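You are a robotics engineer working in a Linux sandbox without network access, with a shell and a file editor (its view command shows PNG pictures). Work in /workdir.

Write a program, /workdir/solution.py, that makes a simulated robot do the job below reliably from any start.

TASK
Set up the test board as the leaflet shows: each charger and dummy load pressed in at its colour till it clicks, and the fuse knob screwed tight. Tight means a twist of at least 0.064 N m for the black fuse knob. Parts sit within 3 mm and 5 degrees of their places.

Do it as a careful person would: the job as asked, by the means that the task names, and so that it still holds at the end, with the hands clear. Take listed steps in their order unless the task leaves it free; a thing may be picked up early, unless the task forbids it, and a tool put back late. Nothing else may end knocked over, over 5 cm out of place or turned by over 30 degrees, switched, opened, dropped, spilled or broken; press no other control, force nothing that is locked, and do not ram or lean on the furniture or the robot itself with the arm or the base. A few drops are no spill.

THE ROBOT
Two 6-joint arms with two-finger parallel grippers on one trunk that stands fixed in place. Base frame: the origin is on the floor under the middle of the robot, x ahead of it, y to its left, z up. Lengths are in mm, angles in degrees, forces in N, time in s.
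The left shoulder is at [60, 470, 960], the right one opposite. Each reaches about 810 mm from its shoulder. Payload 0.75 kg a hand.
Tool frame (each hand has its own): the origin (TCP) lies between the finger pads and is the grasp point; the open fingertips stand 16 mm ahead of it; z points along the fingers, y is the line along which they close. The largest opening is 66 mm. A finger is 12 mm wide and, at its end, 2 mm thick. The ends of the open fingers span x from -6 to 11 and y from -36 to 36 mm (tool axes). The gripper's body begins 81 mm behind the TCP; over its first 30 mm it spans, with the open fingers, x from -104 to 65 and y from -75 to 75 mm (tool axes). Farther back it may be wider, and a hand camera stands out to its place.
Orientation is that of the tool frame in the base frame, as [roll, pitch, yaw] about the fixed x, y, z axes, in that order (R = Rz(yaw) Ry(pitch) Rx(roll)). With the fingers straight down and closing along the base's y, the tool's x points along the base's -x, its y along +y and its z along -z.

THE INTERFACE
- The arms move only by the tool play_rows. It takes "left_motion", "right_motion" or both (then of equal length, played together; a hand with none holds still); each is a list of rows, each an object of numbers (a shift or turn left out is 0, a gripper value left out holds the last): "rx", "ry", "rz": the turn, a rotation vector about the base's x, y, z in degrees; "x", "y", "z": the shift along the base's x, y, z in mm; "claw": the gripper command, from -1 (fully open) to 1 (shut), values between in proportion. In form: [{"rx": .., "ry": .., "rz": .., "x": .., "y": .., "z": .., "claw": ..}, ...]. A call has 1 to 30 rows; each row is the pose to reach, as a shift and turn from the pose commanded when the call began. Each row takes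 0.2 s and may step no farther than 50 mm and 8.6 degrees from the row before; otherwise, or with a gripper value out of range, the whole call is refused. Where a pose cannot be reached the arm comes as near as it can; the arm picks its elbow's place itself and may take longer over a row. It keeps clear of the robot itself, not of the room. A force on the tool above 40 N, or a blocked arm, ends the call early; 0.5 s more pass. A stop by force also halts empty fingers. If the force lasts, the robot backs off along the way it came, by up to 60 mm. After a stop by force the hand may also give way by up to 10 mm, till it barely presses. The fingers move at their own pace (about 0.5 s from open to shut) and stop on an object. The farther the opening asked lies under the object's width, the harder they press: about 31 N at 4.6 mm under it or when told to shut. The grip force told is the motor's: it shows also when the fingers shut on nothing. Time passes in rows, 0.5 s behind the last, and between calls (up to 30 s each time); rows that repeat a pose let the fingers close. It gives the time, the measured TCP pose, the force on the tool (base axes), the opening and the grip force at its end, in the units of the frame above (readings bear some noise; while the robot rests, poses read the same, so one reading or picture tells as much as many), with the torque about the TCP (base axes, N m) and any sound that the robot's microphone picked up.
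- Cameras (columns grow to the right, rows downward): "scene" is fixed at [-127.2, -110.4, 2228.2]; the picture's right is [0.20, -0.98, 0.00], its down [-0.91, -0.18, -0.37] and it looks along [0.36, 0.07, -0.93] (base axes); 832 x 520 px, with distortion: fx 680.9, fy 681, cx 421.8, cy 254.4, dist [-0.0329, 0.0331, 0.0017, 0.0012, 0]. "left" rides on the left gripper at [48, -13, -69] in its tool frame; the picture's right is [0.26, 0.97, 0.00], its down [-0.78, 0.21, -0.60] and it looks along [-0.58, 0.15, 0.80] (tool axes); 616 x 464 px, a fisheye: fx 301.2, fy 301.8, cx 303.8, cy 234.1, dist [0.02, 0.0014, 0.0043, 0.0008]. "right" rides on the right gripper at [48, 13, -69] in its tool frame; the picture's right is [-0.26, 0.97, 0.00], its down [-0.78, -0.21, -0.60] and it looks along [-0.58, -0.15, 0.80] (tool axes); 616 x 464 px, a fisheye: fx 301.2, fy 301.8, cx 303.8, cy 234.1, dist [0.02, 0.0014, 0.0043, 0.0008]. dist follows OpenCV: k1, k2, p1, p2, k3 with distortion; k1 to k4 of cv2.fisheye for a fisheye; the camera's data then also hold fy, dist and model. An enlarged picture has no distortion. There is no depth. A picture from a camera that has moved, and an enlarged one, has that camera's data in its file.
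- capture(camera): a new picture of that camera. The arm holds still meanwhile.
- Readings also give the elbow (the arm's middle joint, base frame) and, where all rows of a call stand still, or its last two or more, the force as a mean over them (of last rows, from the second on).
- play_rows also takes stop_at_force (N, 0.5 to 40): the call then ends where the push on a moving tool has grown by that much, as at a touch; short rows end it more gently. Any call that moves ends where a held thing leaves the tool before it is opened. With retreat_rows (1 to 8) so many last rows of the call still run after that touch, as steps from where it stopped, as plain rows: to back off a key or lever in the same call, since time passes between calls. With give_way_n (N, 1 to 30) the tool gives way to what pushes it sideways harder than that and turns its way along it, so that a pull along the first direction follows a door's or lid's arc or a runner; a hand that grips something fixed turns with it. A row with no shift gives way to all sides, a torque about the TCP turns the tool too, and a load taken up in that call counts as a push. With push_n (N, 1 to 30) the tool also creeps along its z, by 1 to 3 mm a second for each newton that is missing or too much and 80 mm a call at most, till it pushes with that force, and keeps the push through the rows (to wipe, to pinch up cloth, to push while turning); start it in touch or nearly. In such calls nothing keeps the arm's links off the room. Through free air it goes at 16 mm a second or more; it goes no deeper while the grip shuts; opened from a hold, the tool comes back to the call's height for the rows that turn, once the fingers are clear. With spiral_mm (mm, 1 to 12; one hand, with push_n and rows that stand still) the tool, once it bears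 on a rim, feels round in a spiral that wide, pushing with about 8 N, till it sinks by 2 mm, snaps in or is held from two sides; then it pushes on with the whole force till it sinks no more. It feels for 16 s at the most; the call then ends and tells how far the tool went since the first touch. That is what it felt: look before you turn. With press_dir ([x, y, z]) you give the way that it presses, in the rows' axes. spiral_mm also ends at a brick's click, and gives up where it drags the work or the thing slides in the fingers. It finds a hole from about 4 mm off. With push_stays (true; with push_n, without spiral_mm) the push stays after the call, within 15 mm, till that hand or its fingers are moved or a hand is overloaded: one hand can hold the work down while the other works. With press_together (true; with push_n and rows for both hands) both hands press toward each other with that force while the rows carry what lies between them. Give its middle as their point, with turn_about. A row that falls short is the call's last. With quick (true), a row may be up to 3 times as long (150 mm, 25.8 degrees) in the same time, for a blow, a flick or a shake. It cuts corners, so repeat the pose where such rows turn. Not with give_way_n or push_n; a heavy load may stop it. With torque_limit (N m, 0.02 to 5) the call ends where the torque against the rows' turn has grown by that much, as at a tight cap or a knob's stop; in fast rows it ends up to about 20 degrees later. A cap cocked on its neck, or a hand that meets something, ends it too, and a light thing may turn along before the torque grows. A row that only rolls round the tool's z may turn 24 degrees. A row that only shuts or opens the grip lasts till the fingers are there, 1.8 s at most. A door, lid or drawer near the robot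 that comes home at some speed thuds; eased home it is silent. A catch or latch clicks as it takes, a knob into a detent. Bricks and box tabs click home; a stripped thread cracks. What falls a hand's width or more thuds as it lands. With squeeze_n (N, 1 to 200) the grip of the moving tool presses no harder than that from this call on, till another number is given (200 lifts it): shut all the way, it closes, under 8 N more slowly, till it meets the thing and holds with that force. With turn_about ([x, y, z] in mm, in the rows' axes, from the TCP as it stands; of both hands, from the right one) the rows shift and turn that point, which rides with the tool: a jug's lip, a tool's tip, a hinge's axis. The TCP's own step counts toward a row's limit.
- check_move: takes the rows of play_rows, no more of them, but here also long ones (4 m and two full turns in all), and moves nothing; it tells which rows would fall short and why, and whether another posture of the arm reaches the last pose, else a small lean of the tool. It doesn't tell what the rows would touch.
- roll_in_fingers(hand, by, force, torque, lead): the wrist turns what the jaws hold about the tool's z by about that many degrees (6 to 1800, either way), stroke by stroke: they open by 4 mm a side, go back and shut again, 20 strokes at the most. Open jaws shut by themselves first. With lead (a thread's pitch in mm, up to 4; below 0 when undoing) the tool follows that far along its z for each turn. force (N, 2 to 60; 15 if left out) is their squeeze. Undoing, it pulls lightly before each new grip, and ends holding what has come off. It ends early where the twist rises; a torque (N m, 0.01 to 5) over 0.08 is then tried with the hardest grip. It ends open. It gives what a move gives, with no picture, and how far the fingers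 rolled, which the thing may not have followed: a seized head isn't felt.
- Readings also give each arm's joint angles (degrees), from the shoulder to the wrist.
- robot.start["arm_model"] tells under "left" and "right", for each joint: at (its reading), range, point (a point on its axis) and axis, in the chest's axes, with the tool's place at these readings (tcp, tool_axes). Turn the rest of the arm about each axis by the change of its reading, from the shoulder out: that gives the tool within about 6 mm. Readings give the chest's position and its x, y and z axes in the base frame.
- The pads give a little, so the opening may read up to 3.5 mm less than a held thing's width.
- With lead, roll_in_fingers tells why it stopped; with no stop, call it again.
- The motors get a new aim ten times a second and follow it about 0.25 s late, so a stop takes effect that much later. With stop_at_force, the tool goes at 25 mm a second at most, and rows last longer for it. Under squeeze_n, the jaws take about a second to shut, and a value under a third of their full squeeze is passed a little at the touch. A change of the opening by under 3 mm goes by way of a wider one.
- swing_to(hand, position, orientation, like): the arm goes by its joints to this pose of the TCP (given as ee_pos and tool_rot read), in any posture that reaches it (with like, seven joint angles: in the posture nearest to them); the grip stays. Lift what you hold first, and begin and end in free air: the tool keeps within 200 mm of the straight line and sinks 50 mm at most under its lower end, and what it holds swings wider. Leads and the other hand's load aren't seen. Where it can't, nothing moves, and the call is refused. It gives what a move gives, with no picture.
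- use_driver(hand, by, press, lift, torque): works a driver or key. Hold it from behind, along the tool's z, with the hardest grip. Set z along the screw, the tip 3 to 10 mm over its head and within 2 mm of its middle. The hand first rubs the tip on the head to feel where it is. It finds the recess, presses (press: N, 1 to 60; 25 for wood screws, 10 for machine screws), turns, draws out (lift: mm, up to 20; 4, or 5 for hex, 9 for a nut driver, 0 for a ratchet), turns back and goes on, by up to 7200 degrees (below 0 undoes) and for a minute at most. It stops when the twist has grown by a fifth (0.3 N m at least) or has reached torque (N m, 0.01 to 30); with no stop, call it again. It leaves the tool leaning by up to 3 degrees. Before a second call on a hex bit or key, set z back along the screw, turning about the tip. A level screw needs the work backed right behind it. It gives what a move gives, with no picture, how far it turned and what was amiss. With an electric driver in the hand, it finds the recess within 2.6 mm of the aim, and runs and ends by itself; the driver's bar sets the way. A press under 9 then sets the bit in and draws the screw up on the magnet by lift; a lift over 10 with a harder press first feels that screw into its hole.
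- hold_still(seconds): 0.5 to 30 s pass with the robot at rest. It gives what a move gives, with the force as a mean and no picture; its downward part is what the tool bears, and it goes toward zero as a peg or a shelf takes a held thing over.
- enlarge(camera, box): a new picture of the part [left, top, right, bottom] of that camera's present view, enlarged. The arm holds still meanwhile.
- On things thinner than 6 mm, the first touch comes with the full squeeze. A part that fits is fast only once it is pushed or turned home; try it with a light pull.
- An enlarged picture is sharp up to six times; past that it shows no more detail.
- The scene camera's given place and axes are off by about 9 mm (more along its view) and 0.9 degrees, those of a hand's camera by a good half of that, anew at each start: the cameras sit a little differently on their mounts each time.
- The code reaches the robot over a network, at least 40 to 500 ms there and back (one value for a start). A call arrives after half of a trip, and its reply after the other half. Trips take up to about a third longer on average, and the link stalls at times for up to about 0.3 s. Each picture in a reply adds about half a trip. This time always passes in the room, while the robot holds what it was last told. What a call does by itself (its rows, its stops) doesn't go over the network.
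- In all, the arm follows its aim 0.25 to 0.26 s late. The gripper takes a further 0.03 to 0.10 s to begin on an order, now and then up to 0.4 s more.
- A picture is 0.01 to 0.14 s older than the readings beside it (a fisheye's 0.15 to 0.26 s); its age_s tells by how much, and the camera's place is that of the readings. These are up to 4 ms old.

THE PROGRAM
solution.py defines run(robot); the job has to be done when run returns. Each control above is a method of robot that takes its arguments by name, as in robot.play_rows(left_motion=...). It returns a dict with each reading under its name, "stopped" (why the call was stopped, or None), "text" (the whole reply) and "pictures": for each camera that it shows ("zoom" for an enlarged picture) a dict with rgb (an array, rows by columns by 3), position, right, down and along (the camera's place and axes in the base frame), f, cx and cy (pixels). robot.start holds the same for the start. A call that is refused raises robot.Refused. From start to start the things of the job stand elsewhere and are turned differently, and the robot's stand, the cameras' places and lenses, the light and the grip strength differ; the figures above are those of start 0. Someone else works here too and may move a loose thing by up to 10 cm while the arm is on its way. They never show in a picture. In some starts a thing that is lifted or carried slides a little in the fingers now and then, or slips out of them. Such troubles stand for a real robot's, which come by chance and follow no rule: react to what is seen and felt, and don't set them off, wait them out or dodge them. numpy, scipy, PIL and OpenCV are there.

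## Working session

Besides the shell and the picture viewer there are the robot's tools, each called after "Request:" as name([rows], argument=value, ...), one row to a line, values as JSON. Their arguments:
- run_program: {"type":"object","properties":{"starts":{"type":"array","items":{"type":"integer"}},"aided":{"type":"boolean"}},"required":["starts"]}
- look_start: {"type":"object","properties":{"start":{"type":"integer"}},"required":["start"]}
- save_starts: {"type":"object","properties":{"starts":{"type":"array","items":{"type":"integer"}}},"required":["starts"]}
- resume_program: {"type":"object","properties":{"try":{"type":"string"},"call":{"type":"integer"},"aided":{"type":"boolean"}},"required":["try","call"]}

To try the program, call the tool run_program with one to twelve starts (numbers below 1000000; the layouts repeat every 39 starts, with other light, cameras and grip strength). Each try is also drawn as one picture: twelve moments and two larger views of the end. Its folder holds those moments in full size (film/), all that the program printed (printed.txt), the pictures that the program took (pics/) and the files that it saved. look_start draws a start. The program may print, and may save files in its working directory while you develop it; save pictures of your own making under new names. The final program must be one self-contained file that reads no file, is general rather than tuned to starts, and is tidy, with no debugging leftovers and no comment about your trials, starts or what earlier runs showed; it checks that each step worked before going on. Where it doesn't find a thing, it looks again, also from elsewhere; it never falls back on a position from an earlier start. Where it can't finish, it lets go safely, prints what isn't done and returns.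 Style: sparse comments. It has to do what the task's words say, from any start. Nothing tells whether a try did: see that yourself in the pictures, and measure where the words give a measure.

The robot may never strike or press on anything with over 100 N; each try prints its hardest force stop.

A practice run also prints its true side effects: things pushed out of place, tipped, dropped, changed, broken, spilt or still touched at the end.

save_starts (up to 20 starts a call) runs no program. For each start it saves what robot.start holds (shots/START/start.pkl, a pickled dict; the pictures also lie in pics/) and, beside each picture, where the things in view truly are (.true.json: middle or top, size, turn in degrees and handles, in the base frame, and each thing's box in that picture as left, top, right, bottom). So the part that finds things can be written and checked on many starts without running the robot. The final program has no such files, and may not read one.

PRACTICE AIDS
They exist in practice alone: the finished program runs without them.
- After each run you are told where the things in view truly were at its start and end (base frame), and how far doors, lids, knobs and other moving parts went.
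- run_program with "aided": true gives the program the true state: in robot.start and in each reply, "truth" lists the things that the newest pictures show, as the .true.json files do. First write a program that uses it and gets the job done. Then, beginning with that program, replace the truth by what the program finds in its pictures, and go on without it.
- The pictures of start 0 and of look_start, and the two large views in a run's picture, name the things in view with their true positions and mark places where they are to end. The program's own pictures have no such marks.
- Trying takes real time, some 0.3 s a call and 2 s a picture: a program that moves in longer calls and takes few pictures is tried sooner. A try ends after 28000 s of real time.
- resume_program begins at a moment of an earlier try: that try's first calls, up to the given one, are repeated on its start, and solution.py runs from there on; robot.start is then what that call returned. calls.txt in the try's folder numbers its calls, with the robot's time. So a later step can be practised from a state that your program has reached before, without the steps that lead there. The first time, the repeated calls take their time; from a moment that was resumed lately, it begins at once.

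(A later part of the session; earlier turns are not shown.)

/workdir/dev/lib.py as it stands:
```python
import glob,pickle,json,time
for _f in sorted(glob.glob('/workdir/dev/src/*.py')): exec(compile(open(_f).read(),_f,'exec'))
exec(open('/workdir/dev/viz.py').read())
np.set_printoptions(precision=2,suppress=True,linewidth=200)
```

```bash
cd /workdir/dev; cat src/f_bench.py src/h_tow.py
```

```text
# ---------------------------------------------------------------- the bench

GRID_LOW, GRID_HIGH, CELL = np.array([0.0, -800]), np.array([1000.0, 900]), 2.0
GRID = np.stack(np.meshgrid(*(np.arange(a, b, CELL) for a, b in zip(GRID_LOW, GRID_HIGH)), [TABLE], indexing="ij"), -1)[:, :, 0]
BLOCK_HALF, BLOCK_TOP = np.array([75.0, 100]), TABLE + 26
BLOCK_BOX = corners((*-BLOCK_HALF, -26), (*BLOCK_HALF, 0))
ROLL_TOP = TABLE + 48
ROLL_BOX = np.vstack([circle(Z * z, 60.5, 24)[:, :3] for z in (0, -48)])


def paint_block(x, y):
    inner = (np.abs(x) < BLOCK_HALF[0]) & (np.abs(y) < BLOCK_HALF[1])
    ring = (np.abs(x) < BLOCK_HALF[0] + 24) & (np.abs(y) < BLOCK_HALF[1] + 24) & ~inner
    return {"block": inner / inner.sum() - ring / ring.sum(), "bench": (ring / ring.sum() - inner / inner.sum()) / 2}


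def paint_roll(x, y):
    ring = np.abs(np.hypot(x, y) - 52) < 8
    rest = (np.hypot(x, y) < 76) & ~ring
    return {"yellow": ring / ring.sum() - rest / rest.sum() / 2}


def cells(points):
    index = np.clip(np.round((points[..., :2] - GRID_LOW) / CELL).astype(int), 0, np.array(GRID.shape[:2]) - 1)
    return index[..., 0], index[..., 1]


def footprint(points):
    out = np.zeros(GRID.shape[:2], np.uint8)
    outline = cv2.convexHull(((points[:, :2] - GRID_LOW) / CELL)[:, ::-1].astype(np.float32))
    return cv2.fillConvexPoly(out, np.round(outline * 8).astype(np.int32), 1, shift=3) > 0


class Relief:
    """Heights over the bench, grown sideways by several margins."""

    def __init__(self, heights, margins=(2, 4, 6, 10), above=2.5):
        self.margins = np.array(margins)
        self.layers = np.dstack([cv2.dilate(heights, disc(m / CELL)) for m in margins]) + np.float32(above)

    def room(self, tools, points):
        """The widest margin that the points keep at each tool pose, or 0."""
        if not tools.size:
            return np.zeros(tools.shape[:-2])
        rows = np.moveaxis(tools[..., :3, :], -2, 0).reshape(3, -1, 4).astype(np.float32)
        x, y, z = rows @ np.vstack([points.T, np.ones(len(points))]).astype(np.float32)
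        under = cv2.remap(self.layers, (y - float(GRID_LOW[1])) / CELL, (x - float(GRID_LOW[0])) / CELL, cv2.INTER_NEAREST,
                          borderMode=cv2.BORDER_REPLICATE).reshape(z.shape + (-1,))
        return np.max([(z > under[..., k]).all(1) * m for k, m in enumerate(self.margins)], 0).reshape(tools.shape[:-2])


class Bench:
    """Where the things are, and which parts of the bench have been seen bare."""

    def __init__(self):
        self.board, self.blocks, self.roll = None, [], None
        self.parts = [Part(kind, colour) for kind in (CHARGER, LOAD) for colour in COLOURS] + [Part(KNOB, "black")]
        self.seen, self.bare = np.zeros((2,) + GRID.shape[:2], bool)
        self.clutter, self.ground, self.misses = 105, None, {}
        self.grasps = {kind: Grasps(kind) for kind in SPOTS}

    def mounted(self):
        return [part for part in self.parts if part.done]

    def set_board(self, T):
        for part in self.mounted():
            part.T = T @ inv(self.board) @ part.T
        self.board = T

    def solids(self, without=()):
        """The convex pieces of all known things."""
        found = [apply(T, BLOCK_BOX) for T in self.blocks]
        found += [apply(T, box) for T, box, name in ((self.board, BOARD_BOX, "board"), (self.roll, ROLL_BOX, "roll"))
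                  if T is not None and name not in without]
        return found + [apply(part.T, piece) for part in self.parts if part.T is not None and not part.held and part not in without
                        for piece in (part.kind.body, part.kind.stem_box)]

    def find_blocks(self, views):
        edges, fits = rectangle((0, 0, 0), BLOCK_HALF, 4, 5), []
        for view in views:
            for place, score in TopView(view, BLOCK_TOP, (150, -600), (900, 700), 5.0).matches(paint_block, 160, np.arange(0, 180, 5.0), 3):
                if score > 0.6:
                    T = flat_pose(place[0], place[1], BLOCK_TOP, place[2])
                    fits.append(fit_edges([view], lambda eye: edges, T, (12, 8, 5, 3, 2), (15, 15, 0.5, 0.3, 0.3, 6)))
        found = []
        for T in [fit.T for fit in sorted(fits, key=Fit.merit, reverse=True) if fit.merit() > 0.4 * len(edges)] + self.blocks:
            if all(gap(T, other)[0] > 150 for other in found):
                found.append(T)
        self.blocks = found[:2]

    def find_roll(self, views):
        found = [TopView(view, ROLL_TOP, (150, -600), (900, 800), 3.0).matches(paint_roll, 78, np.zeros(1), 1)[0] for view in views]
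        place, score = max(found, key=lambda item: item[1])
        if score > 0.45:
            self.roll = flat_pose(place[0], place[1], ROLL_TOP, 0)

    def levels(self, view, pixel):
        """The levels on which something that shows at a pixel may rest, and whether they have holes."""
        found, covered = [], False
        for T, half in [(T, BLOCK_HALF) for T in self.blocks] + [(self.board, BOARD_HALF)]:
            outside = (np.abs(apply(inv(T), view.on_level(pixel, T[2, 3] + 20))[:2]) - half).max()
            found += [(T[2, 3], True)] * int(outside < 8)
            covered |= outside < -25
        return found + [(TABLE, False)] * int(not covered)

    def patches(self, view, part):
        """The middles of the patches of colour that could be this part."""
        mask = (view.material(part.colour) & (view.hidden == 0)).astype(np.uint8)
        mask = cv2.morphologyEx(mask, cv2.MORPH_OPEN, disc(max(1, 1.3 * view.bench_scale)))
        ground = view.material("bench").copy()
        for solid in self.solids():
            ground |= view.mask(solid) > 0
        count, labels, stats, middles = cv2.connectedComponentsWithStats(mask)
        for k in range(1, count):
            scale = view.scale(view.on_level(middles[k], TABLE + 25))
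            if part.kind.areas[0] < stats[k, cv2.CC_STAT_AREA] / scale ** 2 < part.kind.areas[1] and view.ray(middles[k])[2] < -0.4:
                distance = cv2.distanceTransform((labels != k).astype(np.uint8), cv2.DIST_L2, 3) / scale
                ring = (distance > 5) & (distance < 14)
                if ground[ring].sum() > 0.45 * (ground | (view.hidden == 0))[ring].sum():
                    yield middles[k]

    def uncluttered(self, view):
        """The same view without the colours of the board, the tape roll and the parts already mounted, and without sheen on black."""
        view = copy.copy(view)
        view.material("bench")
        board = view.mask(apply(self.board, BOARD_BOX * 1.02)) > 0
        print_ = sum(view.mask(apply(self.board, corners(s - (27, 46, 0), s + (27, -26, 0)))) for s in SOCKETS.values()) > 0
        view.masks = {name: mask & ~(board if name in ("white", "black") else print_) for name, mask in view.masks.items()}
        if self.roll is not None:
            for name in ("yellow", "white", "black"):
                view.masks[name] &= view.mask(apply(self.roll, ROLL_BOX * 1.04)) == 0
        for part in self.parts:
            if part.done:
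                view.masks[part.colour] &= view.mask(apply(part.T, part.kind.body * 1.15)) == 0
        black = (view.masks["black"] & (view.hidden == 0)).astype(np.uint8)
        view.masks["black"] = cv2.morphologyEx(black, cv2.MORPH_CLOSE, disc(min(6 * view.bench_scale, 30))) > 0
        return view

    def leads(self, views, parts):
        """What could be the parts in the views, as (score, part, fit), the likeliest first."""
        found = []
        for view in map(self.uncluttered, views):
            for part in parts:
                for pixel in self.patches(view, part):
                    score, fit = recognise(view, part, pixel, self.levels(view, pixel))
                    if score > 0.7:
                        shown = view.free(view.project(apply(fit.T, part.kind.shell))).mean()
                        found.append((score - 1 + shown, part, fit))
        return sorted(found, key=lambda lead: -lead[0])

    def observe(self, views):
        """Takes in wide views. Parts that stand plainly in a block are known from them; the rest get leads."""
        self.find_blocks(views)
        self.find_roll(views)
        parts, placed = [part for part in self.parts if not part.done and not part.held], []
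        for score, part, fit in self.leads(views, parts):
            middle = apply(fit.T, part.kind.middle)
            if any(other.colour == part.colour and norm(middle - spot) < 32 for other, spot in placed):
                continue
            first = all(other is not part for other, _ in placed)
            placed.append((part, middle))
            if first and part.sure and score > 1.45 and 10 < norm(middle - apply(part.T, part.kind.middle)) < 160:
                part.sure = False
            if first and not part.sure:
                part.T, part.sunk, part.leads = fit.T, fit.sunk, []
                part.sure = fit.sunk and score > 1.45 and fit.T[2, 3] < BLOCK_TOP + 3
            part.leads += [fit.T] * (not part.sure and len(part.leads) < 4)
        for view in views:
            self.note_bare(view)

    def confirm(self, view, part):
        """Finds a part in a close view, in whatever way it rests."""
        leads = self.leads([view], [part])
        part.sure = bool(leads) and leads[0][0] > 1.35
        if part.sure:
            part.T, part.sunk, part.leads = leads[0][2].T, leads[0][2].sunk, []

    def refine(self, view, part):
        """Corrects a part's pose in a close view; if it isn't there, it may be elsewhere in the picture."""
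        view = self.uncluttered(view)
        sigma = (6, 6, 1, 1.2, 1.2, 8) if np.abs(part.T[2, :3]).max() > 0.99 else (6, 6, 3, 5, 5, 8)
        fit = max((fit_part(view, part, T, not part.sunk, sigma=sigma) for T in (part.T, align(view, part, [part.T], 14)[0][1])), key=Fit.merit)
        if fit.share + align(view, part, [fit.T], 2)[0][0] > 1.45:
            part.T = fit.T
        else:
            self.confirm(view, part)

    def shows(self, view, part):
        """Whether a mounted part can be made out in its seat."""
        view = copy.copy(view)
        for other in self.mounted():
            if other is not part and (other.colour != part.colour or other.kind is LOAD) and \
                    norm(apply(other.T, other.kind.middle) - view.eye) < norm(apply(part.T, part.kind.middle) - view.eye):
                view.hide(apply(other.T, other.kind.body))
        fit = max((fit_edges([view], lambda eye: part.kind.plain_edges(eye, False), shifted(part.T, Z * rise), (5, 3, 2, 2),
                             (1.2, 1.2, 0.6, 1, 1, 1)) for rise in (0, 2, 4)), key=Fit.merit)
        trace('shows', part.name, fit.share, fit.count, (fit.T - part.T)[:3, 3])
        return fit.share > (0.68 if part.kind is KNOB else 0.55) and fit.count > 45

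    def note_bare(self, view):
        known = np.zeros_like(view.hidden)
        for solid in self.solids():
            known |= view.mask(solid)
        known = cv2.dilate(known, disc(2 + 4 * view.bench_scale))
        pixels = view.project(GRID)
        seen = view.free(pixels) & ((GRID - view.eye) @ view.T[:3, 2] > 10)
        self.seen, self.ground = self.seen | seen, None
        self.bare |= seen & (sample((view.material("bench") | known).astype(np.uint8), pixels) > 0)

    def surroundings(self):
        """What isn't known counts as tall, and as rising farther back, where it joins the things behind and beside the bench."""
        unknown = cv2.morphologyEx((~self.bare).astype(np.uint8), cv2.MORPH_OPEN, disc(3)) > 0
        labels = ndimage.label(unknown)[0]
        x, y = GRID[..., 0], GRID[..., 1]
        tall = (labels == labels[-1, 0]) & unknown & ((x > 600) | (y > 560) | (self.seen & (x > 330)))
        slope = np.clip(2 * CELL * cv2.distanceTransform(tall.astype(np.uint8), cv2.DIST_L2, 3), self.clutter, 320)
        rise = np.select([tall & (y > 600), tall, x < 185, unknown & (x > 290)], [2000, slope, 95, 55], unknown * 6.0)
        return (TABLE + rise).astype(np.float32)

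    def heights(self, without=()):
        if self.ground is None:
            self.ground = self.surroundings()
        heights = self.ground.copy()
        for solid in self.solids(without):
            covered = footprint(solid)
            np.maximum(heights, solid[:, 2].max(), out=heights, where=covered, casting="unsafe")
        return heights

# ---------------------------------------------------------------- moving the board

BOARD_RIM = rectangle((0, 0, 0), BOARD_HALF, 0, 16)[:, :3]
HANDLES = {"red": 5, "green": 4, "white": 2}        # the chargers that can tow the board, and how well
FEET = 172.0                    # from the board's middle to the feet at either end
MOST_TWIST = 8.0                # N m that towing may ask of an arm's waist


def towed(boards, handle, points):
    """The board's poses when a point of it is drawn a short way; the feet at the other end trail behind."""
    feet = -X * FEET * np.sign(handle[0])
    yaw = heading(points - (boards @ np.r_[feet, 1])[..., :3]) - heading(handle - feet)
    return board_pose(np.concatenate([(points - spin(2, yaw) @ handle)[..., :2], yaw[..., None]], -1))


def towing_force(boards, handle, way):
    """Roughly what it takes to draw that point along the directions way."""
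    axis = boards[..., :3, 0]
    along = (way * axis).sum(-1, keepdims=True)
    return 4200 / (FEET + abs(handle[0])) * (way - along * axis) + 11 * (along + np.tanh(3 * along)) * axis


@dataclass
class Tow:
    """A way to move the board; hold is the tool's pose in the board's frame, and route the way of the charger."""
    cost: float
    part: Part = None
    arm: Arm = None
    hold: np.ndarray = None
    route: np.ndarray = None


class Placing:
    """Judges places of the board by how well the arms could do the remaining work there."""

    def __init__(self, bench, arms, parts):
        self.bench, self.arms, self.parts = bench, arms, parts
        self.needs = [self.ways(part) for part in parts]
        self.screwing = screwing_tools((-40, -20, 0, 20, 40))
        heights = bench.heights(["board"] + bench.mounted())
        self.relief, self.free = Relief(heights, (10,), 8), ndimage.distance_transform_edt(heights < TABLE + 3) * CELL

    def holds(self, part, usable, neighbours):
        """The tool poses, in the board's frame, that hold a seated part and keep clear of its neighbours."""
        grasps, board = self.bench.grasps[part.kind], self.bench.board
        heights = np.zeros(GRID.shape[:2], np.float32)
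        for other in sorted(neighbours, key=lambda other: other.seat[2, 3]):
            body = apply(board @ other.seat, other.kind.body)
            heights[footprint(body)] = body[:, 2].max()
        k = np.unique(np.c_[grasps.width, grasps.lean, grasps.held[:, 1, :2].round()][usable], axis=0, return_index=True)[1]
        tools = part.seat @ grasps.turns[::3 if part.kind is KNOB else 1, None] @ grasps.holding[usable][k]
        clear = np.zeros(tools.shape[:2], bool)
        for j, width in enumerate(grasps.width[usable][k]):
            clear[:, j] = Relief(heights, (2,)).room(board @ tools[:, j], hand_points(width + GAPS[1])) > 0
        return tools[clear]

    def ways(self, part):
        """How the part could be brought to its seat, as (arm, tool poses, added cost)."""
        grasps, found = self.bench.grasps[part.kind], []
        cleared = copy.copy(self.bench)
        cleared.parts = [other for other in self.bench.parts if other.done or not other.sunk]
        picks = Planner(cleared, self.arms, part).picks
        neighbours = [other for other in self.bench.parts[:5 if part.kind is CHARGER else 10] if other is not part]
        laid = (grasps.lean > 35) & (grasps.lean < 50) & (grasps.width == 2 * part.kind.half[0])
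        for arm in self.arms:
            for usable, cost in ((picks[arm][0] > 0.5, 0), (laid, 4 if part.kind is CHARGER else 9)):
                found.append((arm, self.holds(part, usable & grasps.fits, neighbours), cost))
        return sorted((way for way in found if len(way[1])), key=lambda way: way[2])

    def costs(self, boards):
        def cost(slack):
            return 0.25 * np.clip(11 - slack, 0, None) + (slack < 4) * (20 + 0.5 * (4 - slack))
        total = np.min([cost(np.sort(arm.slack(boards[:, None] @ self.screwing))[:, 2]) for arm in self.arms], 0) * 2
        for part, ways in zip(self.parts, self.needs):
            best = np.full(len(boards), 500.0)
            for arm, tools, extra in ways:
                open_ = best > extra
                best[open_] = np.minimum(best[open_], extra + cost(arm.slack(boards[open_, None] @ tools).max(1)))
            beside = (np.linalg.inv(boards) @ np.r_[apply(part.T, part.kind.middle), 1])[:, :2]
            total += best + np.interp(norm(np.clip(np.abs(beside) - BOARD_HALF, 0, None)), (40, 150), (1 if part.sunk else 3, 0))
        return total

    def routes(self, handle, random, count=500, steps=30, step=15.0):
        """Ways with one bend for a point of the board: directions, board poses, and how far the board has room."""
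        first, bend, corner = random.uniform((-180, -110, 0), (180, 110, 16), (count, 3)).T[..., None]
        ways = spin(2, first + bend * (np.arange(steps) > corner))[..., 0]
        boards = [np.tile(self.bench.board, (count, 1, 1))]
        for k in range(1, steps):
            boards.append(towed(boards[-1], handle, (boards[-1] @ np.r_[handle, 1])[:, :3] + step * ways[:, k]))
        boards = np.stack(boards, 1)
        room = self.free[cells(BOARD_RIM @ np.swapaxes(boards[..., :3, :3], -1, -2) + boards[..., None, :3, 3])]
        return ways, boards, np.minimum.accumulate(np.all(room >= np.minimum(room[0, 0] - 2, 18), -1), 1)

    def best_tow(self, part, random, cost):
        """The best way to tow the board by a mounted charger, if it brings the cost below the given one."""
        handle, grasps = SOCKETS[part.colour], self.bench.grasps[CHARGER]
        holds = self.holds(part, grasps.fits & (grasps.width == 2 * CHARGER.half[0]), [p for p in self.bench.mounted() if p is not part])
        ways, boards, roomy = self.routes(handle, random)
        points = (boards @ np.r_[handle, 1])[..., :3]
        slack = np.zeros((len(self.arms),) + roomy.shape + (len(holds),))
        for own, arm in zip(slack, self.arms):
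            twist = np.abs(np.cross(points - shoulder(arm.side), towing_force(boards, handle, ways))[..., 2]) / 1000
            able = np.minimum.accumulate(roomy & (twist < MOST_TWIST), 1)
            own[able] = np.minimum(arm.slack(boards[able][:, None] @ holds), arm.slack(pose(Z * 50) @ self.bench.board @ holds) + 4)
        slack = np.minimum.accumulate(slack, 2)
        route, end = np.nonzero(slack.max((0, 3), initial=0)[:, 2:].T > 4)[::-1]
        if not len(route):
            return Tow(cost)
        places = np.c_[points[route, end + 2, :2] / 20, heading(boards[route, end + 2, :3, 0]) / 4].round()
        distinct = np.unique(places, axis=0, return_index=True)[1]
        route, end = route[distinct], end[distinct] + 2
        costs = self.costs(boards[route, end]) + 5 + 0.15 * end
        for k in [k for k in np.argsort(costs)[:40] if costs[k] < cost]:
            own = slack[:, route[k], end[k]]
            merit = np.where(own > 4, np.minimum(own, 12) - 10 * holds[:, 2, 2], 0)
            for side, hold in zip(*np.unravel_index(np.argsort(-merit, None)[:min(4, np.sum(own > 4))], own.shape)):
                if self.relief.room(boards[route[k], :end[k] + 1] @ holds[hold], hand_points(44)).min() > 0:
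                    return Tow(costs[k], part, self.arms[side], holds[hold], points[route[k], :end[k] + 1])
        return Tow(cost)

    def search(self, random):
        """The best tow, or None if the board lies well enough."""
        best = Tow(self.costs(self.bench.board[None])[0])
        trace('cost now', best.cost)
        for part in self.bench.mounted():
            if part.kind is CHARGER and part.colour in HANDLES and best.cost > 7:
                best = min(best, self.best_tow(part, random, best.cost), key=lambda tow: tow.cost)
        return best if best.part else None
```

```bash
cd /workdir/dev; cat src/e_parts.py src/i_survey.py
```

```text
# ---------------------------------------------------------------- the parts

OUTLINE, CREASE, STEM, PORT, FIN = range(5)


def with_sense(edges, eye, middle):
    """Marks on which side of each edge the middle of its solid lies."""
    edges[:, 6] = np.sign((np.cross(eye - edges[:, :3], edges[:, 3:6]) * (middle - edges[:, :3])).sum(1))
    return edges


def box_edges(eye, low, high, radius, step):
    """The edges of a rounded box that show from the eye."""
    middle, half = (np.array(high) + low) / 2, (np.array(high) - low) / 2
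    found = [np.zeros((0, 8))]
    for k, a, b in itertools.product(range(3), (-1, 1), (-1, 1)):
        along, u, v = np.eye(3)[[k, k - 2, k - 1]] * [[1], [a], [b]]
        centre = middle + (u + v) * (half - radius)
        sight = eye - centre
        showing = [sight @ face > radius for face in (u, v)]
        if any(showing):
            out = unit(u + v if all(showing) else u * (sight @ v) - v * (sight @ u))
            centre = centre + radius * out * np.sign(out @ (u + v))
            reach = along * (half[k] - radius - 0.5)
            found.append(line(centre - reach, centre + reach, step, 0, CREASE if all(showing) else OUTLINE))
    return with_sense(np.vstack(found), eye, middle)


def rod_edges(eye, foot, radius, length, step):
    """The two sides of an upright rod, and those parts of its rims that show from the eye."""
    side = unit(np.cross(Z, eye - foot))
    lean = min(radius / max(norm((eye - foot)[:2]), 1e-3), 1)
    found = [line(p + Z * 0.5, p + Z * (length - 0.5), step) for p in
             foot + radius * (np.outer((-1, 1), side) * np.sqrt(1 - lean ** 2) + np.cross(side, Z) * lean) if lean < 0.9]
    for end, facing in ((foot, eye[2] < foot[2]), (foot + Z * length, eye[2] > foot[2] + length)):
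        rim = circle(end, radius, int(6.3 * radius / step))
        near = ((eye - rim[:, :3]) * (rim[:, :3] - end)).sum(1) > 0
        rim[:, 7] = np.where(near & facing, CREASE, OUTLINE)
        found.append(rim[facing | near])
    return with_sense(np.vstack(found), eye, foot + Z * length / 2)


def behind_box(eye, points, low, high):
    rays = points - eye
    ends = (np.array([low, high])[:, None] - eye) / np.where(np.abs(rays) < 1e-9, 1e-9, rays)
    enter, leave = ends.min(0).max(1), ends.max(0).min(1)
    return (enter < leave) & (enter < 1) & (leave > 0)


class Kind:
    """The shape of a part. Its frame lies in the middle of the face that seats, with z up and x along the wider side."""

    def __init__(self, name, half, height, stem_half, stem):
        self.name, self.half, self.height, self.stem = name, np.array(half, float), height, stem
        self.low, self.high = np.r_[-self.half, 0], np.r_[self.half, height]
        self.middle, self.tip = Z * height / 2, -Z * stem
        self.body = corners(self.low, self.high)
        if name == "knob":
            self.body = np.vstack([circle(Z * z, half[0], 16)[:, :3] for z in (0, height)])
        self.areas = {"charger": (450, 6000), "load": (130, 1500), "knob": (250, 1400)}[name]
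        self.stem_box = corners((-stem_half[0], -stem_half[1], -stem), (*stem_half, 0))
        self.hull = np.vstack([self.body, self.stem_box])
        self.shell = np.vstack([shell(self.low, self.high, 9), shell(*self.stem_box[[0, -1]], 9)])

    def rests(self, level, holes, leaning):
        """The ways of resting on a level, each as (how likely it is, its poses)."""
        upright, lying = [0] if self.name == "knob" else range(0, 180, 15), range(0, 360, 15)
        ways = [(0, rot(X * 90), lying), (-0.04, rot(X * 180), upright), (0.04 if self.name == "knob" else -0.04, np.eye(3), upright)]
        ways += [(-0.01, rot(Y * 90), lying)] * (self.name != "knob") + [(-0.1, rot(X * tilt), lying) for tilt in (58, 74, 115) if leaning]
        ways = [(odds - 0.05 * holes, -(self.hull @ R[2]).min(), R, yaws) for odds, R, yaws in ways] + [(0.06, 0, np.eye(3), upright)] * holes
        return [(odds, [pose(Z * (level + rise), spin(2, yaw) @ R) for yaw in yaws]) for odds, rise, R, yaws in ways]

    def fins(self, eye):
        """The rims of a load's cooling fins, which are brighter than the gaps between them."""
        rims = np.vstack([rectangle(Z * (z + 0.7 * up), self.half, 1.5, 3.0, -up, FIN) for z in range(15, 32, 4) for up in (-1, 1)][1:])
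        sight = unit(eye - rims[:, :3])
        return rims[((sight * np.cross(rims[:, 3:6], Z)).sum(1) > 0.3) & (rims[:, 6] * sight[:, 2] > -0.35)]

    def edges(self, eye, stem=True):
        if self.name == "knob":
            body = rod_edges(eye, Z * 0.3, 12.9, self.height - 0.6, 1.5)
            extra = [rod_edges(eye, -8 * Z, 5, 8, 1.5), rod_edges(eye, self.tip, 2.5, self.stem - 8, 1.5)]
        elif self.name == "load":
            body = np.vstack([box_edges(eye, self.low, (*self.half, 12), 1.2, 1.0), box_edges(eye, (*-self.half, 34), self.high, 1.0, 1.0)])
            body = body[(body[:, 7] == OUTLINE) & ~behind_box(eye, body[:, :3], self.low + (0.5, 0.5, 13), self.high - 0.5)]
            body = np.vstack([body, self.fins(eye)])
            extra = [box_edges(eye, *self.stem_box[[0, -1]], 0.3, 1.2)]
        else:
            body = box_edges(eye, self.low, self.high, 0.3, 2.0)
            extra = [rod_edges(eye, X * x + self.tip, 2, self.stem, 1.8) for x in (-9.5, 9.5)]
            if eye[2] > self.height + 10:
                body = np.vstack([body, rectangle(Z * self.height, (6.6, 3.6), 2.5, 1.0, 0, PORT)])
        if not stem:
            return body
        extra = np.vstack(extra)
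        extra[:, 7] = STEM
        return np.vstack([body, extra[~behind_box(eye, extra[:, :3], self.low - 0.3, self.high)]])

    def plain_edges(self, eye, stem):
        """The edges as they show against any background."""
        edges = self.edges(eye, stem)
        edges[:, 6] *= edges[:, 7] == FIN
        return edges


CHARGER = Kind("charger", (18, 12), 44.0, (11.5, 2), 19.0)
LOAD = Kind("load", (11, 7), 38.0, (4.15, 1.25), 6.5)
KNOB = Kind("knob", (13, 13), 18.0, (3.5, 3.5), 19.0)


def painted(view, kind, T, origin, size, k):
    """The coloured surface of a part, drawn k times as large as in the view."""
    canvas = np.zeros((size, size), np.uint8)
    layers = [(kind.body, 1)]
    if kind is LOAD:
        layers = [(corners((*-kind.half, a), (*kind.half, b)), ink) for a, b, ink in ((0, 12, 1), (14, 34, 0), (34, 38, 1))]
        layers = layers if apply(inv(T), view.eye)[2] > 20 else layers[::-1]
    for points, ink in layers:
        cv2.fillConvexPoly(canvas, np.round((view.outline(apply(T, points)) - origin) * k * 8).astype(np.int32), ink, shift=3)
    return canvas


def align(view, part, guesses, span, level=True):
    """Slides each guessed pose over the patch of the part's colour; returns (score, pose), best first."""
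    kind, found = part.kind, []
    anchor = apply(guesses[0], kind.middle)
    k, half = 1.3 / view.scale(anchor), int(1.3 * norm(kind.high - kind.middle)) + 10
    corner = view.project(anchor) - (half + int(1.3 * span)) / k
    evidence = (2 * view.material(part.colour).astype(np.float32) - 1) * (view.hidden == 0)
    window = cv2.warpAffine(cv2.GaussianBlur(evidence, (0, 0), max(0.5 / k, 0.3)), np.c_[k * np.eye(2), -k * corner],
                            (2 * (half + int(1.3 * span)),) * 2)
    for T in guesses:
        middle = apply(T, kind.middle)
        inner = painted(view, kind, T, view.project(middle) - half / k, 2 * half, k)
        ring = cv2.dilate(inner, np.ones((9, 9), np.uint8)) - inner
        template = inner / max(inner.sum(), 1) * 0.6 - ring / max(ring.sum(), 1) * 0.4
        _, score, _, best = cv2.minMaxLoc(cv2.matchTemplate(window, template.astype(np.float32), cv2.TM_CCORR))
        ray = view.ray(corner + (np.array(best) + half) / k)
        normal = Z if level else ray
        found.append((score, shifted(T, view.eye + ray * ((middle - view.eye) @ normal) / (ray @ normal) - middle)))
    return sorted(found, key=lambda item: -item[0])


def fit_part(view, part, T, stem=True, **options):
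    """Fits a part's outline to the patch of its colour, then all its edges to the picture."""
    def outline(eye):
        edges = part.kind.edges(eye, False)
        return edges[edges[:, 7] == OUTLINE]

    def everything(eye):
        return part.kind.plain_edges(eye, stem)
    options.setdefault("prior", T)
    reaches = [r for r in (26, 17, 11, 7) if r < 2.5 * view.scale(T[:3, 3])]
    snug = fit_edges([view.stencil(part.colour)], outline, T, reaches + [5], **options).T
    return max(fit_edges([view], everything, snug, reaches[-2:] + [5, 3, 2, 2], **options),
               fit_edges([view], everything, T, reaches + [5, 3, 2, 2], **options), key=Fit.merit)


def fit_held(view, part, tool, held):
    """The pose of a part between the fingers: as it was taken, unless it has plainly slid or swung about their closing line."""
    view = view.unhidden()
    T, pad, y = tool @ held, apply(tool, PAD), tool[:3, 1]
    options = dict(axes=tool[:3, :3], prior=T)
    still = fit_part(view, part, T, sigma=(1, 0.7, 1, 0.5, 0.8, 0.5), **options)
    if still.share > 0.82 and gap(still.T, T)[1] < 3:
        return still
    ranked = align(view, part, [shifted(turned(T, y * swing, pad), tool[:3, 2] * slide)
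                                for swing in (0, -8, 8, -16, 16, -26, 26) for slide in (0, -4, 4)], 10, False)
    moved = max((fit_part(view, part, guess, sigma=(6, 1.5, 6, 2, 12, 2), **options)
                 for guess in [still.T] + [guess for _, guess in ranked[:4]]), key=Fit.support)
    return moved if moved.support() > still.support() + (0.06 + gap(moved.T, still.T)[1] / 130) * len(still.hits) else still


def recognise(view, part, pixel, levels):
    """The best (score, fit) for a part that shows around a pixel and rests on one of the levels."""
    kind, ways = part.kind, []
    close = view.scale(view.on_level(pixel, TABLE)) > 1.6
    for level, holes in levels:
        for odds, guesses in kind.rests(level, holes, close):
            middles = [apply(T, kind.middle) for T in guesses]
            spot = view.on_level(pixel, middles[0][2])
            score, T = align(view, part, [shifted(T, spot - m) for T, m in zip(guesses, middles)], 16)[0]
            ways.append((score + odds, odds, T, abs(T[2, 3] - level) < 1))
    ways.sort(key=lambda way: -way[0])
    found = [(0, None)]
    for score, odds, T, sunk in ways[:5 if close else 1]:
        if score > max(ways[0][0] - 0.22, 0.3):
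            sigma = (10, 10, 0.7, 1, 1, 15) if np.abs(T[2, :3]).max() > 0.99 else (10, 10, 4, 6, 6, 15)
            for twin in [T] + [turned(T, Z * 180, apply(T, kind.middle))] * int(abs(T[2, 2]) < 0.1):
                fit = fit_part(view, part, twin, not sunk, sigma=sigma)
                fit.sunk = sunk
                found.append((fit.share + align(view, part, [fit.T], 2)[0][0] + odds, fit))
    return max(found, key=lambda item: item[0])


class Part:
    """A thing to be mounted; T is where it was last seen, and seat where it belongs on the board."""

    def __init__(self, kind, colour):
        self.kind, self.colour, self.name = kind, colour, colour + " " + kind.name
        self.seat = pose(FUSE if kind is KNOB else SOCKETS[colour] + Z * CHARGER.height * (kind is LOAD))
        self.T, self.leads, self.failures = None, [], 0
        self.sure = self.sunk = self.held = self.done = False

# ---------------------------------------------------------------- moving about and looking

OVERVIEWS = [(460, 130), (520, 410), (460, -30), (520, -310)]
SEARCHES = [(340, -380), (620, -100), (620, 200), (340, 380), (330, 0)]
WORKPLACE = (np.abs(GRID[..., 0] - 480) < 250) & (np.abs(GRID[..., 1] - 60) < 530)


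def patch(centre, half, n=7):
    """A square grid of points around a centre."""
    steps = np.linspace(-half, half, n)
    return np.array([(x, y, 0) for x in steps for y in steps]) + centre


class Surveyor:
    """Moves the arms about and keeps track of what is on the bench."""

    def __init__(self, robot):
        self.arms = [Arm(robot, side) for side in SIDES]
        self.bench = Bench()
        self.random = np.random.default_rng(1)

    def ways_up(self, arm, q):
        """Ways from joint positions into freer air, each as (straight part, further positions)."""
        T = arm.tool_at(q)
        hub = np.r_[q[0], 0, 100, 0, 75, q[5]]
        ways = [([q], []), ([q], [hub])]
        for rise in (40, 90, 150):
            path = np.vstack([q, arm.straight(shifted(T, Z * rise), 22, T)])
            if path[:, 2].min() > 16 and path[:, 4].min() > 7 and np.abs(np.diff(path, axis=0)).max() < 25:
                ways += [(list(path) + [path[-1]], more) for more in ([], [hub])]
        return ways

    def travel(self, arm, goal, width=None):
        """Takes an arm to joint positions on a way that keeps clear of everything; the other arm makes room."""
        for other in self.arms:
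            if other is not arm and norm(other.q - PARKED) > 8 and np.any(goal != PARKED):
                self.park(other)
        relief = Relief(self.bench.heights([arm.part]), (4, 10, 20), 10)
        points, options = arm.outline(max(arm.width, width or 0)), []
        for (up, out), (down, back) in itertools.product(self.ways_up(arm, arm.q), self.ways_up(arm, goal)):
            stops = [up[-1]] + out + back + [down[-1]]
            middle = [q for a, b in zip(stops, stops[1:]) for q in np.linspace(a, b, int(np.abs((b - a) * PACE).max()) + 2)[1:]]
            options.append((up[1:] + middle + down[-2::-1], middle))
        best = np.inf, None
        for path, middle in sorted(options, key=lambda option: len(option[0])):
            if len(path) - 2.5 * relief.margins[-1] < best[0]:
                room = relief.room(arm.tool_at(np.array(middle)), points).min()
                best = min(best, (len(path) - 2.5 * room if room else np.inf, path), key=lambda option: option[0])
        if best[1] is None:
            raise Trouble("there is no clear way for the " + arm.side + " arm")
        arm.go(best[1], width=width)

    def park(self, arm):
        self.travel(arm, PARKED)

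    def viewpoints(self, arm, points, distance, lowest):
        """Clear and reachable tool poses that face the points, with the share of them that each shows."""
        n, draw, target = 2500, self.random.uniform, points.mean(0)
        T = np.tile(np.eye(4), (n, 1, 1))
        T[:, :3, :3] = tool_axes(heading(target - shoulder(arm.side)) + draw(-80, 80, n), draw(-20, 40, n), draw(-130, 130, n))
        aim = unit(Z + draw(0.3, 1.6, (n, 1)) * arm.camera[:3, 2])
        T[:, :3, 3] = target - np.einsum("nij,nj->ni", T[:, :3, :3], arm.camera[:3, 3] + aim * draw(*distance, (n, 1)))
        T = T[(arm.slack(T) > 6) & (T[:, 2, 3] > lowest) & (T[:, 1, 3] < 500)]
        T = T[Relief(self.bench.heights([arm.part]), (30,), 30).room(T, arm.outline(OPEN)) > 0]
        if not len(T):
            raise Trouble("there is no place to look from")
        return T, arm.sight(T, points, OPEN if arm.part is None else arm.width)

    def overlook(self, arm, points, distance, lowest=880, slant=0):
        """A picture of the points from straight above, or at a slant from any side, which gets round glare."""
        T, shown = self.viewpoints(arm, points, distance, lowest)
        steep = unit((T @ arm.camera)[:, :3, 3] - points.mean(0)) @ (spin(2, self.random.uniform(0, 360)) @ unit(Z + X * slant))
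        best = np.argmax(shown + 1.5 * steep - np.abs(arm.joints(T) - arm.q).max(1) / 900)
        self.travel(arm, arm.joints(T[best]), OPEN if arm.part is None else None)
        return arm.look(points)

    def nearest(self, point):
        holding = [arm for arm in self.arms if arm.part is not None]
        return min(holding or self.arms, key=lambda arm: norm(point - shoulder(arm.side)))

    def overview(self, centre, half=240):
        centre = np.r_[centre[:2], TABLE]
        return self.overlook(self.nearest(centre), patch(centre, half), (half * 1.1 + 165, half * 1.1 + 295), 820 + half)

    def sight_board(self, arm, count):
        """Looks at the board from postures that differ as much as can be."""
        points = apply(self.bench.board, BOARD_BOX * (1.15, 1.6, 1))
        T, shown = self.viewpoints(arm, apply(self.bench.board, BOARD_EDGES[::12, :3]), (230, 350), 940)
        Q = arm.joints(T[shown >= np.quantile(shown, 0.6)])
        chosen, found = [np.argmax(norm(Q - Q.mean(0)))], []
        while len(chosen) < count + 3:
            chosen.append(np.argmax(np.min([norm((Q - Q[k]) * (2, 1.5, 1, 1.5, 1.5, 0.7)) for k in chosen], 0)))
        for k in sorted(chosen[:count], key=lambda k: Q[k, 5]) + chosen[count:]:
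            if len(found) < count:
                self.travel(arm, Q[k], OPEN)
                view = arm.look(points)
                fit = search_board(view, place_of(self.bench.board), sigma=(30, 30, 15, 5, 5, 5))
                if fit.share > 0.7 and fit.count > 200:
                    view.white = arm.white = white_of(view, fit.T)
                    found.append((view, inv(view.T) @ fit.T))
        if len(found) < 3:
            raise Trouble("the board could not be seen well")
        return found

    def prepare(self):
        """Finds the board, learns from it how the arms and their cameras truly stand, and finds everything else."""
        bench, sightings = self.bench, []
        for arm in self.arms:
            arm.anchor()
        views = [self.overview(centre) for centre in OVERVIEWS]
        fit = max((search_board(view, sigma=(40, 40, 15, 4, 4, 10)) for view in views), key=Fit.merit)
        if fit.share < 0.6:
            raise Trouble("the board was not found")
        bench.board = board_pose(place_of(fit.T))
        for arm in self.arms[::-1]:
            sightings += self.sight_board(arm, 5)
        bench.board = board_pose(calibrate(self.arms, sightings, place_of(bench.board)))
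        for view in views + [view for view, _ in sightings]:
            view.arm.place(view)
            view.white, view.masks = view.arm.white, None
        bench.observe(views)
        for view, _ in sightings:
            bench.note_bare(view)
        for _ in range(4):
            unseen = cv2.blur((WORKPLACE & ~bench.seen).astype(np.float32), (60, 60))
            if unseen.max() > 0.2:
                bench.observe([self.overview(GRID[np.unravel_index(unseen.argmax(), unseen.shape)], 150)])

    def find_board(self):
        """Looks at the board anew, first around the place where it should be; returns the view."""
        bench = self.bench
        for attempt in range(4):
            points = apply(bench.board, BOARD_BOX * ((1.3, 3, 1) if attempt else (1.15, 1.9, 1)))
            view = self.overlook(self.nearest(bench.board[:3, 3] + Y * 60 * (-1) ** attempt * attempt), points, (300, 420), 950)
            fit = search_board(view, place_of(bench.board) if attempt < 2 else None, sigma=(40, 40, 1, 0.4, 0.4, 12))
            seen = copy.copy(view)
            for part in bench.mounted():
                view.hide(apply(fit.T @ part.seat, part.kind.body))
            fit = fit_board(view, fit.T, sigma=(10, 10, 1, 0.4, 0.4, 3))
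            if fit.share > 0.7 and fit.count > 130:
                bench.set_board(board_pose(place_of(fit.T)))
                bench.note_bare(view)
                return seen
        raise Trouble("the board was not found")

    def inspect(self, part, slant):
        """Takes a close look at how a part rests where it seems to be."""
        middle = apply(part.T, part.kind.middle)
        view = self.overlook(self.nearest(middle), patch(middle, 55), (200, 330), 890, slant)
        self.bench.confirm(view, part)
        self.bench.note_bare(view)

    def seated(self, part, view=None):
        """Whether the part shows in its seat, in the given view or in any of some closer ones."""
        part.T = self.bench.board @ part.seat
        points = apply(part.T, corners(part.kind.low - 30, part.kind.high + 30))
        closer = (self.overlook(self.nearest(part.T[:3, 3]), points, (220, 340), 950, slant) for slant in (0.6, 0.8, 0.6))
        return any(self.bench.shows(view, part) for view in itertools.chain([view] * (view is not None), closer))

    def find(self, part):
        """Makes sure of a part's pose: follows its leads, and looks for more near its last place and all over the bench."""
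        places = [] if part.T is None else [(part.T[:3, 3], 170), (part.T[:3, 3], 240)]
        places += [(np.array(centre) + self.random.normal(0, 30, 2), 220) for centre in OVERVIEWS + SEARCHES]
        slants = itertools.cycle((0, 0.6, 0.6))
        while not part.sure:
            if part.leads:
                part.T = part.leads.pop(0)
                self.inspect(part, next(slants))
            elif places:
                centre, half = places.pop(0)
                self.bench.observe([self.overview(np.clip(centre[:2], (330, -450), (640, 480)), half)])
            elif self.seated(part):
                part.done = part.sure = part.sunk = True
            else:
                part.T = None
                raise Trouble("the " + part.name + " was not found")
```

```bash
cd /workdir; ls runs/037_start198 | head -30; cat dev/t60.py; cat dev/x_trace.py; awk '{print}' runs/037_start198/calls.txt | sed -n 1,5p; grep -nE " (51[0-9]|52[0-9])\.[0-9]" runs/037_start198/calls.txt | cut -c1-260 | head -30
```

```text
calls.txt
film
film.png
job102.pkl
job203.pkl
job288.pkl
job326.pkl
job372.pkl
job393.pkl
job431.pkl
job484.pkl
job516.pkl
job555.pkl
job592.pkl
job624.pkl
job675.pkl
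job707.pkl
job747.pkl
job783.pkl
job825.pkl
job868.pkl
job905.pkl
pics
plays.pkl
printed.txt
solution.py
trace.txt
views.pkl
exec(open('/workdir/dev/lib.py').read())
import sys
np.set_printoptions(precision=2,suppress=True,linewidth=250,floatmode='fixed',sign=' ')
P=pickle.load(open(sys.argv[1]+'/plays.pkl','rb'))
for p in P:
    if float(sys.argv[2])<=p['t']<=float(sys.argv[3]):
        c=p['cs'][-1]; 
        print(p['t'],'/'.join(w[:6] for w in p['who'][2:]).ljust(14),'moved',np.clip(p['q']-p['q0'],-9.9,9.9),'c-q',c-p['q'],'sag',p['sag'],'fr',p['fr'][:5])

import os
np.set_printoptions(precision=2,suppress=True,linewidth=250)
_log=open('trace.txt','w')
def _f(v):
    if isinstance(v,(float,np.floating)): return f'{v:.2f}'
    if isinstance(v,tuple): return '('+' '.join(map(_f,v))+')'
    return ' '.join(str(v).split())
def trace(*a): print(_calls[0],*map(_f,a),file=_log,flush=True)
_calls=[0]; _read=Arm.read
def _r(self,reply):
    _calls[0]=round(reply['time_s'])
    if reply.get('stopped'): trace('STOP',reply['stopped'])
    _read(self,reply)
Arm.read=_r
_call=Arm.call
def _c(self,control,**k):
    reply=_call(self,control,**k); h=[r for r in reply['text'].splitlines() if r.startswith('heard')]
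    if h: trace('SOUND',h)
    return reply
Arm.call=_c
_rec=Job.recover
def _rc(self):
    import sys; trace('TROUBLE',sys.exc_info()[1]); _rec(self)
Job.recover=_rc

import pickle,zlib,time as _time
_t0=_time.time(); _n=[0]
def _dump(job,name):
    robots=[a.robot for a in job.arms]; keep=[a.lens for a in job.arms]
    for a in job.arms: a.robot=None; a.lens={**a.lens,'rgb':np.zeros((464,616,3),np.uint8)}
    def plain(o): return o
    class P(pickle.Pickler):
        def persistent_id(self,o):
            if isinstance(o,Kind): return 'K'+o.name
            if isinstance(o,type) and o.__name__ in('Job','Arm','Bench','Part','View','Grasps'): return 'C'+o.__name__
    import io; b=io.BytesIO(); P(b).dump(job); open(name,'wb').write(zlib.compress(b.getvalue(),1))
    for a,r,k in zip(job.arms,robots,keep): a.robot=r; a.lens=k
def load_job(name):
    import io
    class U(pickle.Unpickler):
        def persistent_load(self,p): return globals()[p[1:].upper() if p[0]=='K' else p[1:]]
    return U(io.BytesIO(zlib.decompress(open(name,'rb').read()))).load()
_adv=Job.advance
def _a(self,parts):
    _dump(self,f'job{_calls[0]}.pkl'); trace('--- advance wall',round(_time.time()-_t0),'cpu',round(_time.process_time())); return _adv(self,parts)
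Job.advance=_a
_look=Arm.look; _views=[]
def _l(self,points):
    v=_look(self,points); P=self.part
    _views.append(dict(t=_calls[0],side=self.side,q=self.q,width=self.width,T=v.T,f=v.f,centre=v.centre,white=self.white,tool=self.tool,told=v.told,held=self.held,part=P and P.name)); pickle.dump(_views,open('views.pkl','wb')); return v
Arm.look=_l

_play=Arm.play; _plays=[]
def _p(self,commands,width=None,**k):
    import sys
    rec=dict(side=self.side,q0=self.q.copy(),c0=self.command.copy(),cs=np.array(commands),sag=self.sag.copy(),fr=self.friction.copy(),who=[sys._getframe(i).f_code.co_name for i in range(1,5)],held=self.part and self.part.name)
    out=_play(self,commands,width,**k); rec.update(t=_calls[0],q=self.q.copy(),stop=out,force=self.force,torque=self.torque,joints=_last[0][self.side+'_joint angles'] if _last[0] else None); _plays.append(rec)
    if len(_plays)%10==0: pickle.dump(_plays,open('plays.pkl','wb'))
    return out
Arm.play=_p
_last=[None]; _r2=Arm.read
def _r3(self,reply):
    _last[0]=reply if self.side+'_joint angles' in reply else None; _r2(self,reply)
Arm.read=_r3
1 1.8 s swing_to
2 2.7 s swing_to
3 7.0 s play_rows
4 9.4 s play_rows
5 9.6 s enlarge
227:227 510.6 s play_rows
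228:228 512.0 s play_rows
229:229 513.3 s play_rows
230:230 515.6 s play_rows
231:231 519.2 s play_rows
232:232 519.4 s enlarge
233:233 524.5 s play_rows
234:234 524.8 s enlarge
235:235 527.9 s play_rows
```

```bash
cd /workdir/dev; python3 t60.py ../runs/037_start198 505 545 | cut -c1-250; awk '$1>495 && $1<680' ../runs/037_start198/trace.txt | cut -c1-220
```

```text
507 travel/lay_do  moved [ 0.00 -9.90  9.90  9.90  9.90 -9.90] c-q [ 0.20  0.02 -0.26  0.21  0.22 -0.33] sag [ 0.05 -1.36 -0.28 -0.13 -0.38  0.12] fr [ 0.26  0.68  0.47  0.16  0.17]
509 move/lay_do    moved [-0.04  7.03 -0.70  4.01 -3.55 -6.86] c-q [-0.27 -0.03 -0.99 -0.13  0.57  0.12] sag [ 0.05 -1.08 -0.48 -0.05 -0.03  0.02] fr [ 0.26  0.72  0.44  0.17  0.12]
511 move/lay_do    moved [-0.04  2.09 -0.17  1.33 -0.52 -1.84] c-q [-0.26 -0.22 -0.92 -0.39  0.39  0.33] sag [ 0.02 -0.96 -0.51 -0.16  0.29  0.18] fr [ 0.26  0.74  0.44  0.15  0.07]
512 releas/lay_do  moved [-0.02  0.01 -0.00  0.07 -0.16 -0.16] c-q [ 0.04 -0.58 -0.39 -0.49  0.29  0.43] sag [ 0.02 -0.98 -0.50 -0.26  0.33  0.27] fr [ 0.26  0.74  0.44  0.13  0.05]
513 releas/lay_do  moved [ 0.03  0.01 -0.04 -0.38  0.08  0.21] c-q [ 0.01 -0.60 -0.36 -0.12  0.21  0.22] sag [ 0.02 -0.98 -0.50 -0.26  0.33  0.27] fr [ 0.26  0.74  0.44  0.13  0.05]
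516 lift/let_go    moved [ 0.01 -9.70 -1.00 -6.76  6.88  9.90] c-q [-0.02 -1.56 -0.49 -0.03  0.32  0.13] sag [ 0.02 -0.98 -0.50 -0.26  0.33  0.27] fr [ 0.26  0.74  0.44  0.13  0.05]
519 travel/overlo  moved [ 9.90 -9.90 -1.52 -9.90  5.39  3.23] c-q [ 0.25 -0.83 -1.19 -0.02  0.37  0.15] sag [ 0.02 -1.01 -0.30 -0.10  0.30  0.12] fr [ 0.26  0.74  0.41  0.10  0.05]
524 travel/fetch   moved [ 9.90 -5.23  9.90 -9.90 -9.90  9.90] c-q [  0.34  11.01   2.60 -34.77  -3.79  36.99] sag [ 0.00 -0.78 -0.52 -0.02  0.31  0.06] fr [ 0.26  0.70  0.44  0.09  0.05]
528 move/take      moved [-8.43  6.52 -9.90  9.90 -1.57 -9.90] c-q [ -0.67   6.92   1.87 -19.73  -5.58  20.85] sag [ 0.27 -0.33 -0.07 -0.47 -0.14  0.51] fr [ 0.22  0.77  0.51  0.16  0.12]
532 move/take      moved [-0.73  9.90  5.62 -9.90 -7.09  9.90] c-q [ -0.36   9.77   0.68 -32.12   4.29  33.73] sag [-0.06  0.12  0.38 -0.92 -0.59  0.96] fr [ 0.27  0.84  0.44  0.09  0.17]
534 settle/take    moved [ 0.03  0.17  0.04 -1.93 -2.64  2.48] c-q [ -0.10   9.87   0.28 -37.30   4.62  38.44] sag [-0.07  0.57  0.32 -1.37 -0.14  1.41] fr [ 0.27  0.91  0.43  0.16  0.17]
535 settle/take    moved [-0.01  0.09  0.03 -9.90 -0.78  9.90] c-q [ -0.07  10.06   0.29 -33.13   5.99  33.83] sag [-0.07  0.82  0.32 -1.62  0.11  1.66] fr [ 0.27  0.98  0.43  0.22  0.17]
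536 settle/take    moved [-0.08  0.30 -0.02 -0.40  1.50 -0.28] c-q [  0.01  10.21   0.34 -28.15   6.45  29.46] sag [-0.07  1.27  0.32 -2.07  0.56  2.11] fr [ 0.27  1.05  0.43  0.22  0.17]
537 settle/take    moved [ 0.05  0.46 -0.02  5.72  0.91 -5.34] c-q [ -0.12  10.12   0.34 -31.09   5.78  32.14] sag [-0.07  1.52  0.32 -2.32  0.81  2.36] fr [ 0.27  1.10  0.43  0.22  0.17]
538 settle/take    moved [ 0.08  0.68  0.10 -1.71  0.32  2.22] c-q [ -0.15  10.00   0.22 -30.51   5.48  31.23] sag [-0.07  1.97  0.32 -2.77  1.26  2.81] fr [ 0.27  1.10  0.43  0.22  0.17]
540 settle/take    moved [-0.02  0.15 -0.07 -3.13  0.37  2.90] c-q [ -0.06  10.20   0.39 -27.75   5.83  28.79] sag [-0.07  2.22  0.32 -3.02  1.51  3.06] fr [ 0.27  1.10  0.43  0.22  0.17]
541 settle/take    moved [ 0.03  0.33  0.14 -1.27  0.66  1.19] c-q [ -0.10  10.10   0.18 -24.31   5.64  25.43] sag [-0.07  2.47  0.32 -3.27  1.76  3.31] fr [ 0.27  1.10  0.43  0.22  0.17]
542 settle/take    moved [-0.02  0.22  0.19 -0.41  0.72  0.54] c-q [ -0.05  10.23   0.13 -24.32   5.56  25.37] sag [-0.07  2.72  0.32 -3.52  2.01  3.56] fr [ 0.27  1.10  0.43  0.22  0.17]
545 move/take      moved [ 0.05  8.85  0.38 -9.90  6.23  9.90] c-q [ -0.24  10.34  -1.24 -11.27   6.48  12.21] sag [-0.07  2.97  0.32 -3.77  2.26  3.81] fr [ 0.27  1.10  0.43  0.22  0.17]
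499 gripped blue charger left 0.39 42.90 (44 44) [-23.41 61.03 49.79 7.94 31.6 -16.33]
499 plan 90 19.56 True
507 held blue charger 0.91 136 [-0.93 1.16 1.14] [0.44 0.19 0.13]
516 --- advance wall 898 cpu 93
524 refined blue charger True (0.48 0.31)
550 TROUBLE the fingers did not get down around the blue charger
555 --- advance wall 946 cpu 96
566 refined blue charger True (1.26 0.92)
588 TROUBLE the fingers did not get down around the blue charger
592 --- advance wall 990 cpu 99
599 refined blue charger True (0.85 1.91)
620 TROUBLE the fingers did not get down around the blue charger
624 --- advance wall 1023 cpu 102
630 refined blue charger True (0.80 0.93)
640 gripped blue charger left 0.67 35.40 (36 36) [-6.02 44.33 89.96 4.95 84.06 5.43]
640 plan 48 8.04 False
650 held blue charger 0.86 128 [-0.75 -0.6 -0.27] [-0.22 -0.07 0.1 ]
650 seat 0.96 117 [-0.43 -0.46 -0.52] [ 0.01 0. -0.1 ]
666 hover 17.40 [-3.97 -6.85 -0.23] [-30.38 49.13 64.45 -52.59 68.14 100.18]
668 in [-4.37 -6.31 0.12]
669 down 8 [-5.17 -5.98 0.1 ]
669 TROUBLE the blue charger did not find its hole
675 --- advance wall 1100 cpu 105
678 held blue charger 0.86 127 [-0.13 -0.42 0.27] [ 0.04 -0.04 -0.01]
678 seat 0.99 121 [-0.59 -0.5 -0.49] [ 0.02 -0.01 -0.11]
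```

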